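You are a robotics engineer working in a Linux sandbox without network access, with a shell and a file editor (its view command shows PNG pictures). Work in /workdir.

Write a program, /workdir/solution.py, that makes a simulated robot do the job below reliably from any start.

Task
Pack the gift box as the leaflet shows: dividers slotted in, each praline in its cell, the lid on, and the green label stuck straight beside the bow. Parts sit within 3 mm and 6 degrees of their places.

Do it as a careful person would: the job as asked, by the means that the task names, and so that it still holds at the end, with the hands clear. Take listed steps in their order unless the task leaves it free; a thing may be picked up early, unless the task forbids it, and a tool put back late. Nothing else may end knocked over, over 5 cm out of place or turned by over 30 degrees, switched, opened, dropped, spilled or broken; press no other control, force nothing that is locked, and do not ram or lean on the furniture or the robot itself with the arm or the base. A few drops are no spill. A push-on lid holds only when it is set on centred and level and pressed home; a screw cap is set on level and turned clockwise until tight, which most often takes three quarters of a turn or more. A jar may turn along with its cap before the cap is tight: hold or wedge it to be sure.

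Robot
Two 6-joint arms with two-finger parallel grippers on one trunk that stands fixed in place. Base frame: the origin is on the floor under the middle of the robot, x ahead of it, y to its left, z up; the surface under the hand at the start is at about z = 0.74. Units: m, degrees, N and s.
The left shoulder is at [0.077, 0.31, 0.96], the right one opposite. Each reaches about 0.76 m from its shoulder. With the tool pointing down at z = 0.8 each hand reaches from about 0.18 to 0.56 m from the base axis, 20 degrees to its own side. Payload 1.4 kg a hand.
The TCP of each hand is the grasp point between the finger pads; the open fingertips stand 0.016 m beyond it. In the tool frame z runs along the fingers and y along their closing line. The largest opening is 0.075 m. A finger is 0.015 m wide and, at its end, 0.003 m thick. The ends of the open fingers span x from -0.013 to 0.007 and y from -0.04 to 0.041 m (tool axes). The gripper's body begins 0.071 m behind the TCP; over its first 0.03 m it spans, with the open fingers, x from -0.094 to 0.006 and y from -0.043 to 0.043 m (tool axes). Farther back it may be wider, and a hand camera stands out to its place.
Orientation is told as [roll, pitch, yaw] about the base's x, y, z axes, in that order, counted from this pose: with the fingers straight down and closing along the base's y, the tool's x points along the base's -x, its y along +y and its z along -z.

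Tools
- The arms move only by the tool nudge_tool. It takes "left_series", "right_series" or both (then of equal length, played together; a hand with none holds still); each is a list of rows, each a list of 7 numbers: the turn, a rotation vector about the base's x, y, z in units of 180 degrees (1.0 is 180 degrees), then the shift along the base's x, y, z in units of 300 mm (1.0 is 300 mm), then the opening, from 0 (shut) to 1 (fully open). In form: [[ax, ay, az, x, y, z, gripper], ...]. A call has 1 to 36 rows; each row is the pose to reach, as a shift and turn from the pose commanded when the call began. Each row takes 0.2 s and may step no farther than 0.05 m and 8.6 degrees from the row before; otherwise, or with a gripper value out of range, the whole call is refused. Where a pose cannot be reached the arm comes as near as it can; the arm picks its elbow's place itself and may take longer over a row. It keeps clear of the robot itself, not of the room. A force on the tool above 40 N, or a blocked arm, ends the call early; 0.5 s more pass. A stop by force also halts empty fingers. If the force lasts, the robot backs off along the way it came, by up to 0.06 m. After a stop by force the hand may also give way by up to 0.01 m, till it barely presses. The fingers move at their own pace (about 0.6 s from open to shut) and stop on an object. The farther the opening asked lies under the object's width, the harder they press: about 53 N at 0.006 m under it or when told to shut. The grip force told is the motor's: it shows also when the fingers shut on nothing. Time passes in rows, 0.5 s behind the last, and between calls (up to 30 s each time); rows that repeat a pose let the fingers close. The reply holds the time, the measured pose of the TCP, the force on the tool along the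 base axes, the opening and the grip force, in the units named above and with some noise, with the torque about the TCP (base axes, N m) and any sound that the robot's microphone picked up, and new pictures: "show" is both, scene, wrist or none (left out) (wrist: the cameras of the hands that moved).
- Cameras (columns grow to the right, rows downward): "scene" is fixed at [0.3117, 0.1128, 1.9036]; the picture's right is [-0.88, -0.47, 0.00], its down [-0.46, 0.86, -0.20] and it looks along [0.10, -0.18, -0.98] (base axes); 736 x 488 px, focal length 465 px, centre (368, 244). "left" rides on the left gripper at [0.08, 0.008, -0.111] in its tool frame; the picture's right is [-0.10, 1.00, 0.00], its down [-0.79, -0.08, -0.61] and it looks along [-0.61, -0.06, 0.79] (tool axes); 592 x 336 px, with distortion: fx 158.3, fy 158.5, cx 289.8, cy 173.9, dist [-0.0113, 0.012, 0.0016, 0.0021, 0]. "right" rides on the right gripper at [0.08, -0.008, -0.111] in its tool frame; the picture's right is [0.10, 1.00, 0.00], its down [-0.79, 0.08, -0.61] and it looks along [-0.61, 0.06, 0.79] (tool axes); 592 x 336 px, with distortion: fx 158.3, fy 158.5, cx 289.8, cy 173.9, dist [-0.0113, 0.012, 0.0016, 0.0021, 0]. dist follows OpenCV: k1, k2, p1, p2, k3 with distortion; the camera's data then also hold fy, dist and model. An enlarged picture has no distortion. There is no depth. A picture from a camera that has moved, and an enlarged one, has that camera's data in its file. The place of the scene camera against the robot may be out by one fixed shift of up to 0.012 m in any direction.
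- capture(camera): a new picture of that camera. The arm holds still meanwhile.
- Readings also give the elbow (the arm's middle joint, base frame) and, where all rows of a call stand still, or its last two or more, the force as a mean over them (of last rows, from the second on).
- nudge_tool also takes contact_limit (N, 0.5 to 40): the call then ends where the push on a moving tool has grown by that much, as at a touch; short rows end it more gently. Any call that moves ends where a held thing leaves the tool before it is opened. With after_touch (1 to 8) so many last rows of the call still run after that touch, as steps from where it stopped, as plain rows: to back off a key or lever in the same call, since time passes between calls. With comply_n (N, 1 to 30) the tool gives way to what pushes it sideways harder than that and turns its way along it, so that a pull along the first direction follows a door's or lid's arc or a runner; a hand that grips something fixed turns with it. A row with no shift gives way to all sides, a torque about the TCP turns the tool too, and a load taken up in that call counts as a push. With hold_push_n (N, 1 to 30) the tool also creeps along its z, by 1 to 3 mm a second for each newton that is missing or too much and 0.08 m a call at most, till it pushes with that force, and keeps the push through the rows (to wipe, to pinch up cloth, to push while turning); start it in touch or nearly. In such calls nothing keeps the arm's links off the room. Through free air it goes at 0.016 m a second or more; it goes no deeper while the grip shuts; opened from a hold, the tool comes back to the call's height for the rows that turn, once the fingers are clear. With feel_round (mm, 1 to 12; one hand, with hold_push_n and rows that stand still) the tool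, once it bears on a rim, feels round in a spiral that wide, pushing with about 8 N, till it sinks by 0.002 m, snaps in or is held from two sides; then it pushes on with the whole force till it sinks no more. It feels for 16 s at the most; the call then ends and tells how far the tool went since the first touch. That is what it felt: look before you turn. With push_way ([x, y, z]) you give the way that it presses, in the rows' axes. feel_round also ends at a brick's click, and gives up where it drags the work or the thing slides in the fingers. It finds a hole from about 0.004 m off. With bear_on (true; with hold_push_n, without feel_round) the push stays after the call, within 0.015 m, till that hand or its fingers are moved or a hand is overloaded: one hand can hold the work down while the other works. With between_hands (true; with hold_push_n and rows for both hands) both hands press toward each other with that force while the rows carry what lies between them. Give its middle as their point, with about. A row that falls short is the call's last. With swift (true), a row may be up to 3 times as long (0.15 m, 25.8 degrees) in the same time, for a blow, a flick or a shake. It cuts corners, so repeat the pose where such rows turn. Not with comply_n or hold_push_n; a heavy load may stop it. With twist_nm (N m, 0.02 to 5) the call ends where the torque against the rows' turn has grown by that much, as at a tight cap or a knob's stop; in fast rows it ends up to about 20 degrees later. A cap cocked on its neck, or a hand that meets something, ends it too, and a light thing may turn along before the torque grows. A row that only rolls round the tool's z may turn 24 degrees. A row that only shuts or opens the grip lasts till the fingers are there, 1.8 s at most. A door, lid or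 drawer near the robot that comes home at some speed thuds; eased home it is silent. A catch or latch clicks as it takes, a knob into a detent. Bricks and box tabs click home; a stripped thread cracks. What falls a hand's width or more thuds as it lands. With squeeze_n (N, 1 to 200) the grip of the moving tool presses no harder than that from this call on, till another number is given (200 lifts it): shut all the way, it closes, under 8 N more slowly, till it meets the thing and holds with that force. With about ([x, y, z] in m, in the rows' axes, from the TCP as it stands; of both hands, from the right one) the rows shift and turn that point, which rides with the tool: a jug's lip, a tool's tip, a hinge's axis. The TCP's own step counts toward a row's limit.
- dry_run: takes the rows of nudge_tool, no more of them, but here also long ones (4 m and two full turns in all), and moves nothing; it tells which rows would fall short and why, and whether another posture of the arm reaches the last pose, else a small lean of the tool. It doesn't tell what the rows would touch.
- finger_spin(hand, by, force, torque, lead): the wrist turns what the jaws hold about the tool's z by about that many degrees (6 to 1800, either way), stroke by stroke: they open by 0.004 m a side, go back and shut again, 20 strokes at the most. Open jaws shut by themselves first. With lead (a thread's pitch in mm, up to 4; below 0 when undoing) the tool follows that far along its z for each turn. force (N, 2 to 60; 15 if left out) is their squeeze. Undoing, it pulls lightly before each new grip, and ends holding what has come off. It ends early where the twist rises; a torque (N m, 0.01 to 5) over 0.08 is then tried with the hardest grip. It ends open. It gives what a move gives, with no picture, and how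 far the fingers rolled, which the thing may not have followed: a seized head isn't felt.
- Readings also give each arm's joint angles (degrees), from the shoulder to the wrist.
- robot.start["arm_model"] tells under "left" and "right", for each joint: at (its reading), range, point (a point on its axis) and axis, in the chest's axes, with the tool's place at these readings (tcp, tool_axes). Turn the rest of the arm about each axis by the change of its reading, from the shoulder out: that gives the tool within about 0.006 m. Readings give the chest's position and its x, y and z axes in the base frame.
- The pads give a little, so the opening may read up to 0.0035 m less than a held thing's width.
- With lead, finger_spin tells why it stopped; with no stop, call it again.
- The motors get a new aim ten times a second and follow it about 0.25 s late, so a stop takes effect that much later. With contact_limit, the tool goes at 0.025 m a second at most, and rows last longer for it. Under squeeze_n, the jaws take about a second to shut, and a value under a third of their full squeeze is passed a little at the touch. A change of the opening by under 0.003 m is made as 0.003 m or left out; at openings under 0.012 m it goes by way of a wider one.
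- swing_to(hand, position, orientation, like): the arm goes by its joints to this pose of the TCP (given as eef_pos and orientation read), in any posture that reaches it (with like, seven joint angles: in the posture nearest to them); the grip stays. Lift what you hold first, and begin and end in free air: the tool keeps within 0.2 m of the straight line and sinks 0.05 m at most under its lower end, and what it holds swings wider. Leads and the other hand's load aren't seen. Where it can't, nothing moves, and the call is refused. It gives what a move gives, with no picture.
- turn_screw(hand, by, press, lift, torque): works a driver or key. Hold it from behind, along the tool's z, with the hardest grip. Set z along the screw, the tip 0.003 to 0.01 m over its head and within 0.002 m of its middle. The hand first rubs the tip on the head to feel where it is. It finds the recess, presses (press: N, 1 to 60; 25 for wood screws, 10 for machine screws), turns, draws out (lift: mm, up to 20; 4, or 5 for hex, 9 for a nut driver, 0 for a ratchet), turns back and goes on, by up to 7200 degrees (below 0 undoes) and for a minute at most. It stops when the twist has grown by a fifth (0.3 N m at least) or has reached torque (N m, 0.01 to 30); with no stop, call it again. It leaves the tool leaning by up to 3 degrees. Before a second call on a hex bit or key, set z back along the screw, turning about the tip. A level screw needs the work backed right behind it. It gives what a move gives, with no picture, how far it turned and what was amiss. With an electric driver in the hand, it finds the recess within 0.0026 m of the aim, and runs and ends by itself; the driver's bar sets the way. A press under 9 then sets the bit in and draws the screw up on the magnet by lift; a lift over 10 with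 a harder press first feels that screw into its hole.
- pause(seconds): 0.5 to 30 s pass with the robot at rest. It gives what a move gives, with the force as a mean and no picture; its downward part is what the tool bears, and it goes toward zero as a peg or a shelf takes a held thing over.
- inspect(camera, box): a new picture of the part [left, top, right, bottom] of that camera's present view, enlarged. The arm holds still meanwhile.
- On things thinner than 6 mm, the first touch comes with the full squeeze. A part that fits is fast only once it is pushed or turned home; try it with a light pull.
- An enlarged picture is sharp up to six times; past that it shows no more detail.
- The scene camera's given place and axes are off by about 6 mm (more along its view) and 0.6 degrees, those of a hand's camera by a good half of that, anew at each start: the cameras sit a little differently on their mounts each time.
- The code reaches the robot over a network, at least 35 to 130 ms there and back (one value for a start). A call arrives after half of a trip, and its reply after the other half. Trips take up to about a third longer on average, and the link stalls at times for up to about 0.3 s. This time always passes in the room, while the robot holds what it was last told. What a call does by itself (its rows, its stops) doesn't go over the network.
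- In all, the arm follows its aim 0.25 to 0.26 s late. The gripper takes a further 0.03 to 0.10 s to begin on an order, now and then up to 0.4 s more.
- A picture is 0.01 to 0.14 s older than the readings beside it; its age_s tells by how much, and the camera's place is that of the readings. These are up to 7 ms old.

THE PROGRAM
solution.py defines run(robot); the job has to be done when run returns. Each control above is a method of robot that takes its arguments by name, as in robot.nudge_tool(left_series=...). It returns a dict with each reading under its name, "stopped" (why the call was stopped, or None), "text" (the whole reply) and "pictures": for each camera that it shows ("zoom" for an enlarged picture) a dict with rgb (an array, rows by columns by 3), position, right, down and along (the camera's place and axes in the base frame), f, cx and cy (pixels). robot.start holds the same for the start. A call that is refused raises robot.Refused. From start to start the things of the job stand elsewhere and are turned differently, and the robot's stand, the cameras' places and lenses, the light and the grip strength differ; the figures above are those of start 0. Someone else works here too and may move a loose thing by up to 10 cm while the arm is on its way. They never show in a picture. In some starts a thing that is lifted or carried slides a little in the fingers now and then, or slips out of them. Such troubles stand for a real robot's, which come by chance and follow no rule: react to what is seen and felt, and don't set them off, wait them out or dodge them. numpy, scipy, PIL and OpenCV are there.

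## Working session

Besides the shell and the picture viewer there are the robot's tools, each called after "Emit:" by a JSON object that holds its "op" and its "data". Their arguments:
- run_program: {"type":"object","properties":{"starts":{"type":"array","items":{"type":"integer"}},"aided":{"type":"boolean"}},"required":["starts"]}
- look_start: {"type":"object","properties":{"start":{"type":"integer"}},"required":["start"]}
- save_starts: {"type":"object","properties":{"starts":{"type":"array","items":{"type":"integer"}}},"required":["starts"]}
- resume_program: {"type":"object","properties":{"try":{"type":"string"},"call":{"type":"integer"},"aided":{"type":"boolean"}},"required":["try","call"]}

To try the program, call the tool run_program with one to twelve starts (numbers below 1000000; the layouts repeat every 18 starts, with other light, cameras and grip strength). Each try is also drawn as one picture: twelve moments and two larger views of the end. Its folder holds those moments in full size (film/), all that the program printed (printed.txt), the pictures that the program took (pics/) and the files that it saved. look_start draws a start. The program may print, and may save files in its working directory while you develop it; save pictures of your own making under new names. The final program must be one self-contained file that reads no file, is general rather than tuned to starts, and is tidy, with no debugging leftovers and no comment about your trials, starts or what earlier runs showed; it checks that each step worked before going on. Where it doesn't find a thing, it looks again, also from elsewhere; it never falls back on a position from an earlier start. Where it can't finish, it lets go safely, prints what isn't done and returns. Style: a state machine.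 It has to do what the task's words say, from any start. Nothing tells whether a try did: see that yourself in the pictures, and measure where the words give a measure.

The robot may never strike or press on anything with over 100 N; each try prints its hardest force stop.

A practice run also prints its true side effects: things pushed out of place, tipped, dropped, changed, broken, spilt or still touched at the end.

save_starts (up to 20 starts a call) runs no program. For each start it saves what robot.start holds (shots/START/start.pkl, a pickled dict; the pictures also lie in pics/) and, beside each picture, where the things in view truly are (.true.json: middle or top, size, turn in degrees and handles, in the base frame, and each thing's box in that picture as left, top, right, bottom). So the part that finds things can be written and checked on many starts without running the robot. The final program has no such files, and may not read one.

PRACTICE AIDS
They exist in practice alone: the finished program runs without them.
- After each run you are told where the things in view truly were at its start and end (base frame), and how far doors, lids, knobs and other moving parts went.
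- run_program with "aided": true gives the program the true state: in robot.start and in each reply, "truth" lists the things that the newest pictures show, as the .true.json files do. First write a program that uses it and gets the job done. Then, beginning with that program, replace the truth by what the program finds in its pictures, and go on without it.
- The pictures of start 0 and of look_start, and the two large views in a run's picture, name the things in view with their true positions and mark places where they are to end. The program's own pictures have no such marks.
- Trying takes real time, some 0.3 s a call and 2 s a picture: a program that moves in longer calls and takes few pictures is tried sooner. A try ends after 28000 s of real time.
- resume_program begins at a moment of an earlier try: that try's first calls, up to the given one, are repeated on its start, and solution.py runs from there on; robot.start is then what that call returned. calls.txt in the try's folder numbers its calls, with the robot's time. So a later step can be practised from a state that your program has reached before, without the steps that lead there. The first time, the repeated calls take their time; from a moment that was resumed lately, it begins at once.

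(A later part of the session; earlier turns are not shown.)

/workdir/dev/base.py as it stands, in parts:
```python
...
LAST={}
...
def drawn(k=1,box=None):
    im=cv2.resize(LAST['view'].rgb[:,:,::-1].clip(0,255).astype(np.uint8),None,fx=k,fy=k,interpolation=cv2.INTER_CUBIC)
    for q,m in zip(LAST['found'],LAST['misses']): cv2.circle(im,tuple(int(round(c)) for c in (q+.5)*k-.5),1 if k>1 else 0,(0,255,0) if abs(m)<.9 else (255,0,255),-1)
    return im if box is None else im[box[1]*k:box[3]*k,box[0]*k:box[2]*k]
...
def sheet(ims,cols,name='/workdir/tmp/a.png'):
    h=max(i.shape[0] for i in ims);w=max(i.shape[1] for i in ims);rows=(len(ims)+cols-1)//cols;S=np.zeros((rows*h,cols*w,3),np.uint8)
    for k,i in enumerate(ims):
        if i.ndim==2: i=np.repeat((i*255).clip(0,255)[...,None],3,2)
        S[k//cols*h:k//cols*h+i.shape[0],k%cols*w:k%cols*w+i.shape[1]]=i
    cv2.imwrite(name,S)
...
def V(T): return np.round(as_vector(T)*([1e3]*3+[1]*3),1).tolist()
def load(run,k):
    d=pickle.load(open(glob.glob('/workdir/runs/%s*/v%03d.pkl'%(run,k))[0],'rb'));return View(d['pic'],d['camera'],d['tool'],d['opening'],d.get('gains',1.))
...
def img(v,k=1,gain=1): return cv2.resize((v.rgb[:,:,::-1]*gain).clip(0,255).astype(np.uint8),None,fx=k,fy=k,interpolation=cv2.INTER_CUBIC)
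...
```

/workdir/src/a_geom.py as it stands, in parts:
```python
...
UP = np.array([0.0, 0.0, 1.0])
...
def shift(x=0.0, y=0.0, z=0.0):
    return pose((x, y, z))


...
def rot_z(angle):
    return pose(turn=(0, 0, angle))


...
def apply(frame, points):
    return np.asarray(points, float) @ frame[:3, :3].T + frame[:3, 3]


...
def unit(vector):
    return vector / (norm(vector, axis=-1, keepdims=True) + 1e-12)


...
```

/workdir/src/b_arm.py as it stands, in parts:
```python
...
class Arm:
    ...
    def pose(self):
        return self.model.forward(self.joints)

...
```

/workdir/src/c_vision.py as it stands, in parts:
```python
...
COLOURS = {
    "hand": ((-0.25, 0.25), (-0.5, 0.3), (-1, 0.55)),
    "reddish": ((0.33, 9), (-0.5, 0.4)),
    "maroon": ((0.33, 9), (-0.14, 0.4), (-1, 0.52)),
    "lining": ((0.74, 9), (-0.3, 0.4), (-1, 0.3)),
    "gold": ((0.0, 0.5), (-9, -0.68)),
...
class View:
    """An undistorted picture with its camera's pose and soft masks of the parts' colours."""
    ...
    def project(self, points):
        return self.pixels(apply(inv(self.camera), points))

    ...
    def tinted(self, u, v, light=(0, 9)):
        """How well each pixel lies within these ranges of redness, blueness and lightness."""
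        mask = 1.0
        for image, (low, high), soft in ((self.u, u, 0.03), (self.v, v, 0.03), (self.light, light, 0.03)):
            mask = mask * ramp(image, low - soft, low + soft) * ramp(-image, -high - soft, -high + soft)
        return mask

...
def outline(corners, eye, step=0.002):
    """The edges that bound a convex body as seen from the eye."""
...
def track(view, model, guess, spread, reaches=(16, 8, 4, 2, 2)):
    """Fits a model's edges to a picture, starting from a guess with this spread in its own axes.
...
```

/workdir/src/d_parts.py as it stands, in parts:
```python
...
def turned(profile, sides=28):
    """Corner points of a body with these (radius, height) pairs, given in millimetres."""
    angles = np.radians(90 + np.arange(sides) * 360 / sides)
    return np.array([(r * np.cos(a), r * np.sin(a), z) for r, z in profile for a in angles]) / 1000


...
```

View /workdir/tmp/a.png

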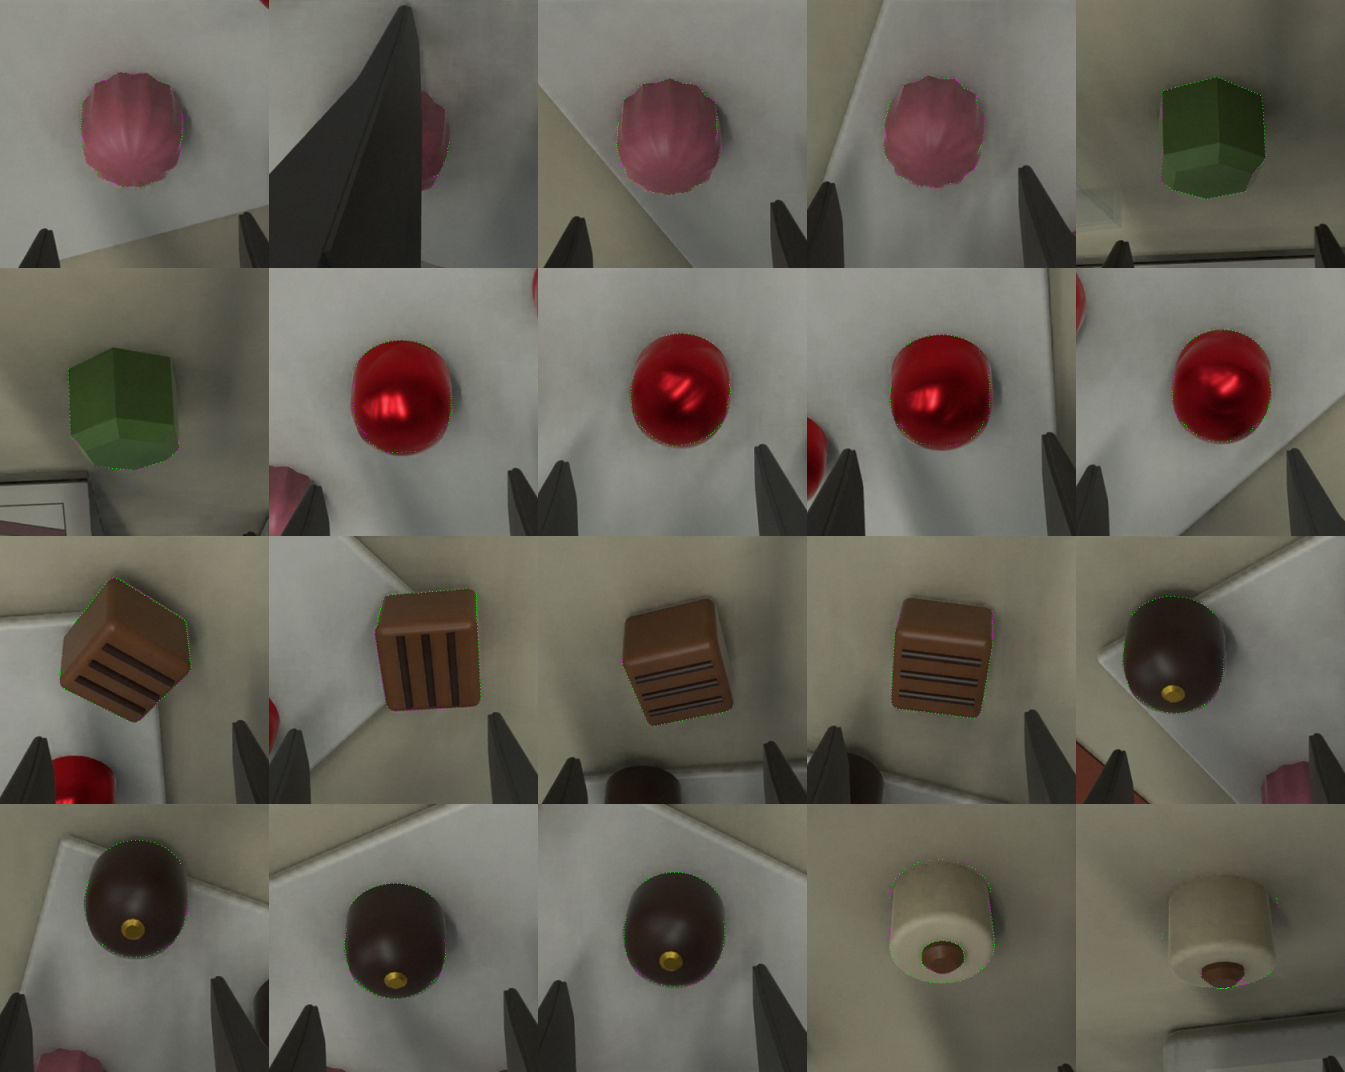

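```bash
cd /workdir; cat > dev/p2.py <<'E'
exec(open('/workdir/dev/base.py').read())
COLOURS['any']=((-9,9),(-9,9))
out=pickle.load(open('tmp/pf.pkl','rb'))
def rounded(a,h,r):
    return np.array([(sx*(a/2-r+r*np.cos(e)*np.cos(t)),sy*(a/2-r+r*np.cos(e)*np.sin(t)),h/2+sz*(h/2-r+r*np.sin(e))) for sx in(-1,1) for sy in(-1,1) for sz in(-1,1) for e in (0,.785,1.57) for t in (0,.785,1.57)])/1e3
dome=lambda p:turned(((13.5,0),(13.5,p[0]),(p[1],15),(p[2],18),(p[3],20.5),(p[4],22)))
M={'pink':(lambda p:turned(((13.3,0),(13.3,p[0]),(p[1],15),(p[2],18),(p[3],20.5),(p[4],22))),[10,12.5,10.5,7,3]),'red':(dome,[10,12.5,10.5,7,3]),'dark':(dome,[10,12.5,10.5,7,3]),
 'milk':(lambda p:rounded(25,p[0],p[1]),[20,2]),'green':(lambda p:turned(((14.43,0),(14.43,p[0]),(p[1],p[2])),6),[16,11.5,20]),
 'cream':(lambda p:turned(((p[0],0),(13.5,p[1]),(p[2],18))),[13,16.5,12.5])}
def dist(v,T,body,pts):
    h=cv2.convexHull(v.project(apply(T,body)).astype(np.float32))
    return np.array([cv2.pointPolygonTest(h,(float(x),float(y)),True) for x,y in pts])
ims=[]
for c,(fn,p0) in M.items():
    ks=[k for k in out if out[k][0]==c and k!=248]; vs={k:load('021',k) for k in ks}; T={k:out[k][1] for k in ks}; p=np.array(p0,float)
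    col='any' if c=='cream' else c
    if c=='cream': T[286]=shift(.008,-.001,-.002)@T[286]
    for it in range(3):
        pts={}
        for k in ks:
            body=fn(p); model=lambda eye:[(outline(body,eye,.0007),col,'any' if c=='cream' else 'not '+c)]
            f=max((track(vs[k],model,T[k]@rot_z(y),(.005,.005,.004,1,1,15),(32,16,8,4,3) if it==0 and c!='cream' else (8,5,4)) for y in ([0,-20,20] if it==0 else [0])),key=lambda f:f.share)
            f=track(vs[k],model,f.pose,(.005,.005,.004,1,1,15),(5,4))
            T[k]=f.pose; pts[k]=LAST['found'].copy()
            if it==2: ims.append(cv2.resize(drawn(1)[:,128:464],None,fx=.7,fy=.7,interpolation=cv2.INTER_AREA)); print(c,k,'%.2f'%f.share,V(f.pose))
        def res(x):
            q=x[:len(p)]; y=x[len(p):].reshape(-1,4)
            return np.r_[np.concatenate([dist(vs[k],T[k]@pose(d[:3]/1e3,UP*d[3]),fn(q),pts[k]) for k,d in zip(ks,y)]),(q-p0)*.3,y[:,3]*.05]
        def jac(x):
            return np.array([(res(x+e*.05)-res(x-e*.05))/.1 for e in np.eye(len(x))]).T
        s=least_squares(res,np.r_[p,np.zeros(4*len(ks))],jac,loss='cauchy',f_scale=.6,max_nfev=12)
        p=s.x[:len(p)]
        for k,d in zip(ks,s.x[len(p):].reshape(-1,4)): T[k]=T[k]@pose(d[:3]/1e3,UP*d[3])
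    print(c,p,np.median(np.abs(s.fun)))
sheet(ims,5)
E
python3 dev/p2.py
```

```text
pink 246 0.46 [570.6, 154.7, 748.9, -0.9, 0.2, -32.2]
pink 250 0.61 [539.2, 94.3, 748.2, -0.1, 0.6, 26.3]
pink 252 0.50 [539.7, 90.0, 751.6, 0.5, 0.1, 18.0]
pink [10.23 11.82  8.9   6.47  3.  ] 0.7637345207311277
red 258 0.56 [547.2, 205.1, 735.6, 0.5, 0.4, -5.9]
red 260 0.66 [543.5, 206.7, 738.8, 1.3, 0.5, 22.0]
red 262 0.53 [530.0, 258.1, 739.0, 0.0, 0.3, 7.1]
red 264 0.62 [527.0, 257.8, 739.6, -1.9, -0.4, -0.9]
red [13.28 12.62 10.97  7.    3.  ] 0.5080084758626366
dark 274 0.61 [467.0, 90.5, 740.0, -0.2, 0.6, -24.7]
dark 276 0.68 [466.3, 92.8, 739.4, 0.5, 0.9, 16.7]
dark 282 0.70 [487.2, 148.1, 740.1, -0.3, 0.4, -19.6]
dark 284 0.64 [485.8, 150.4, 739.8, 0.4, 0.2, -24.2]
dark [12.08 13.04 11.35  7.    3.  ] 0.37419821320850005
milk 266 0.82 [464.9, 280.3, 742.6, 0.5, 1.5, 47.8]
milk 268 0.97 [462.6, 280.9, 742.8, 0.8, -0.1, 48.7]
milk 270 0.72 [409.1, 112.0, 736.9, 0.9, 0.4, 9.8]
milk 272 0.97 [406.3, 110.9, 738.3, 0.8, -1.5, 9.4]
milk [20.45  2.01] 0.18858459001434894
green 254 0.66 [625.2, 23.5, 737.7, 1.0, 0.3, 16.4]
green 290 0.65 [689.5, 109.7, 736.6, 0.9, 0.2, 34.1]
green [15.93 10.88 20.97] 0.28531116402987083
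cream 278 0.76 [665.3, 282.3, 736.4, 0.9, 0.5, 28.4]
cream 286 0.56 [720.2, 209.1, 736.3, 0.6, 0.2, 23.3]
cream [12.7  16.28 12.44] 0.20819544675473062
```

View /workdir/tmp/a.png

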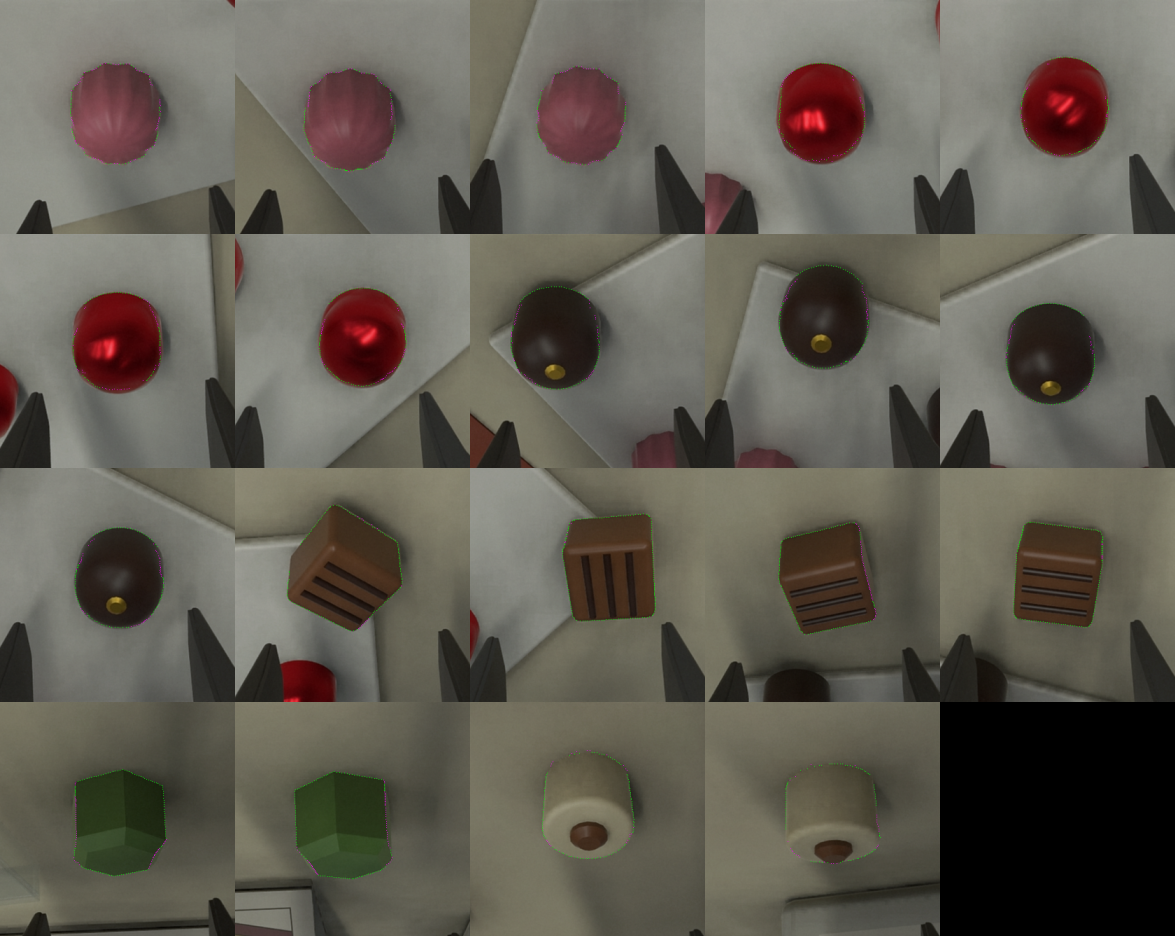

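```bash
cd /workdir; python3 - <<'E'
s=open('dev/p2.py').read()
s=s.replace("dome=lambda p:turned(((13.5,0),(13.5,p[0]),(p[1],15),(p[2],18),(p[3],20.5),(p[4],22)))","dome=lambda p:turned(((p[0],0),(p[1],p[2]),(p[3],15),(p[4],18.5),(p[5],21),(3,22)))")
s=s.replace("'pink':(lambda p:turned(((13.3,0),(13.3,p[0]),(p[1],15),(p[2],18),(p[3],20.5),(p[4],22))),[10,12.5,10.5,7,3]),'red':(dome,[10,12.5,10.5,7,3]),'dark':(dome,[10,12.5,10.5,7,3]),","'pink':(dome,[13.5,13.5,10,12.5,10,6.5]),'red':(dome,[13.5,13.5,10,12.5,10,6.5]),'dark':(dome,[13.5,13.5,10,12.5,10,6.5]),")
s=s.replace("turned(((14.43,0),(14.43,p[0]),(p[1],p[2])),6),[16,11.5,20])","turned(((p[3],0),(p[4],p[0]),(p[1],p[2])),6),[16,11.5,20,14.4,14.4])")
s=s.replace("turned(((p[0],0),(13.5,p[1]),(p[2],18))),[13,16.5,12.5])","turned(((p[0],0),(p[3],p[1]),(p[2],18))),[13,16.5,12.5,13.5])")
s=s.replace("(q-p0)*.3,y[:,3]*.05]","(q-p0)*.5,y[:,3]*.05,np.repeat([(T[k][2,3]*1e3+d[2]-(742.5 if k<269 and k!=254 or 273<k<277 or 281<k<285 else 737.5))*.4 for k,d in zip(ks,y)],60)]")
s=s.replace("(.005,.005,.004,1,1,15)","(.005,.005,.004,.2,.2,15 if c in('milk','green') else .1)").replace("[0,-20,20] if it==0","[0,-20,20] if it==0 and c in('milk','green')")
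s+='''
ks=[278,286]; p0=np.array([5.5,19,4,21.5,1.5,22.5]); fn=lambda p:turned(((p[0],17.5),(p[0],p[1]),(p[2],p[3]),(p[4],p[5])))
pts={}
for k in ks:
    track(vs[k],lambda eye:[(outline(fn(p0),eye,.0004),'milk','not milk')],T[k],[1e-5]*3+[.01]*3,(10,)); pts[k]=LAST['found'].copy()
res=lambda q:np.r_[np.concatenate([dist(vs[k],T[k],fn(q),pts[k]) for k in ks]),(q-p0)*.3]
s=least_squares(res,p0,lambda x:np.array([(res(x+e*.05)-res(x-e*.05))/.1 for e in np.eye(len(x))]).T,loss='cauchy',f_scale=.8);print('nut',s.x,np.median(np.abs(s.fun)),[len(x) for x in pts.values()])
'''
open('dev/p2.py','w').write(s)
E
python3 dev/p2.py
```

```text
pink 246 0.53 [575.7, 152.8, 742.3, -0.1, 0.1, 0.2]
pink 250 0.51 [543.5, 92.1, 742.6, 0.0, 0.0, -14.2]
pink 252 0.52 [544.8, 91.4, 743.4, 0.2, 0.1, -2.4]
pink [14.18 13.73 11.23 12.46  9.4   6.5 ] 0.3437130561603765
red 258 0.47 [543.2, 206.2, 740.8, 0.0, 0.2, 18.2]
red 260 0.57 [541.2, 205.3, 743.0, -0.1, 0.0, 5.4]
red 262 0.57 [526.9, 258.6, 742.4, -0.1, 0.1, -4.1]
red 264 0.61 [524.9, 256.5, 743.6, -0.1, -0.1, 4.5]
red [12.7  13.24 11.05 12.69  9.54  6.5 ] 0.320536475068347
dark 274 0.64 [465.0, 92.1, 741.9, 0.0, -0.1, 0.3]
dark 276 0.65 [463.8, 92.1, 742.8, 0.1, 0.3, -5.3]
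dark 282 0.65 [484.7, 149.3, 742.1, -0.1, 0.0, 4.3]
dark 284 0.65 [483.2, 149.4, 742.9, -0.1, 0.1, 5.7]
dark [11.86 13.19 12.06 13.01 12.15  6.5 ] 0.2834867772110774
milk 266 0.85 [465.0, 280.3, 742.7, 0.1, 0.6, 48.2]
milk 268 0.97 [462.6, 280.9, 742.8, 0.7, 0.2, 48.7]
milk 270 0.72 [409.1, 112.0, 736.9, 0.8, 0.3, 9.7]
milk 272 1.00 [406.4, 110.8, 737.7, 0.5, -0.1, 9.3]
milk [20.35  2.02] 0.16329343663546753
green 254 0.69 [624.6, 23.6, 738.1, 0.9, -0.1, 16.7]
green 290 0.65 [688.6, 109.7, 737.0, 0.5, -0.0, 33.6]
green [16.19 11.64 20.47 14.29 14.42] 0.20155833956423522
cream 278 0.73 [664.0, 282.4, 737.7, 0.4, 0.3, 3.7]
cream 286 0.59 [719.1, 209.3, 736.9, 0.3, -0.1, -1.3]
cream [12.57 15.44 11.95 13.36] 0.2208968500448009
nut [ 5.18 19.65  3.83 20.84  3.09 21.51] 0.43628131817552895 [94, 101]
```

```bash
cd /workdir; cat > dev/p3.py <<'E'
exec(open('/workdir/dev/base.py').read())
ref=cv2.imread('runs/006_start8/pr1.png')
for f in sorted(glob.glob('runs/006_start8/pics/00*_zoom.png')):
    im=cv2.imread(f)
    if im.shape==ref.shape and np.abs(im.astype(int)-ref).mean()<3:
        d=json.load(open(f[:-3]+'json')); print(f,d); break
d['rgb']=im[:,:,::-1]; v=View(d)
DOME2=turned(((13.5,0),(13.5,11),(12.5,15.2),(9.5,18.8),(5.2,21.2),(1,22)))
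ims=[]
for c,xy in (('dark',(.478,.096)),('pink',(.545,.094)),('red',(.547,.207))):
    col=c
    v.masks['x']=v.tinted(*{'dark':((0.0,.6),(-.5,.1),(-1,.45)),'pink':((.3,.9),(-.1,.3)),'red':((.9,9),(-9,9))}[c]); v.masks['y']=1-v.masks['x']
    g=pose((*xy,.745)); px={'dark':(378,385),'pink':(588,328),'red':(387,238)}[c]
    cam=v.camera[:3,3]; ray=v.camera[:3,:3]@np.r_[(np.array(px)-v.centre)/v.focal,1]; dist=norm(g[:3,3]-cam); g=pose(cam+unit(ray)*dist-UP*.011)
    f=track(v,lambda e:[(outline(DOME2,e,.0005),'x','y')],g,[.003]*3+[.1]*3,(16,8,4,3)); print(c,f.share,V(inv(g)@f.pose),np.degrees(np.arcsin(unit(ray)[2])))
    k=4; x0,y0=px[0]-58,px[1]-56
    im=img(v,k,1.3); h=cv2.convexHull(((v.project(apply(f.pose,DOME2))+.5)*k-.5).astype(np.int32)); cv2.polylines(im,[h],True,(0,255,255),1); ims.append(im[y0*k:(y0+112)*k,x0*k:(x0+116)*k])
out=pickle.load(open('tmp/pf.pkl','rb'))
for kk,c in ((282,'dark'),(250,'pink'),(262,'red')):
    v=load('021',kk); f=track(v,lambda e:[(outline(DOME2,e,.0005),c,'not '+c)],out[kk][1],[.005]*3+[.1]*3,(16,8,4,3)); print(c,f.share,V(f.pose))
    k=3; x0,y0=(v.project(f.pose[:3,3]+UP*.011)-(77,80)).astype(int)
    im=img(v,k,1.5); h=cv2.convexHull(((v.project(apply(f.pose,DOME2))+.5)*k-.5).astype(np.int32)); cv2.polylines(im,[h],True,(0,255,255),1); ims.append(im[y0*k:(y0+160)*k,x0*k:(x0+154)*k])
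sheet(ims,3)
E
python3 dev/p3.py
```

```text
runs/006_start8/pics/003_zoom.png {'position': [-0.0372, -0.8628, 1.1558], 'right': [0.7522, -0.659, 0.0], 'down': [-0.2203, -0.2514, -0.9425], 'along': [0.6211, 0.7089, -0.3342], 'f': 4038.9, 'cx': 1229.5, 'cy': 319.3, 'age_s': 0.117}
dark 0.75 [-0.9, -1.8, 3.7, -0.0, -0.0, -0.0] -20.006023387522443
pink 0.47297297297297297 [-0.6, 0.9, 2.2, 0.0, 0.0, -0.0] -19.403357057086165
red 0.8959276018099548 [-0.7, -0.4, 3.0, -0.0, -0.0, -0.0] -17.97945104692559
dark 0.6359649122807017 [484.7, 149.4, 744.2, -0.0, -0.0, -1.0]
pink 0.44298245614035087 [541.5, 92.9, 744.2, 0.0, 0.1, -5.8]
red 0.5043859649122807 [529.0, 258.2, 740.5, -0.0, 0.1, 3.0]
```

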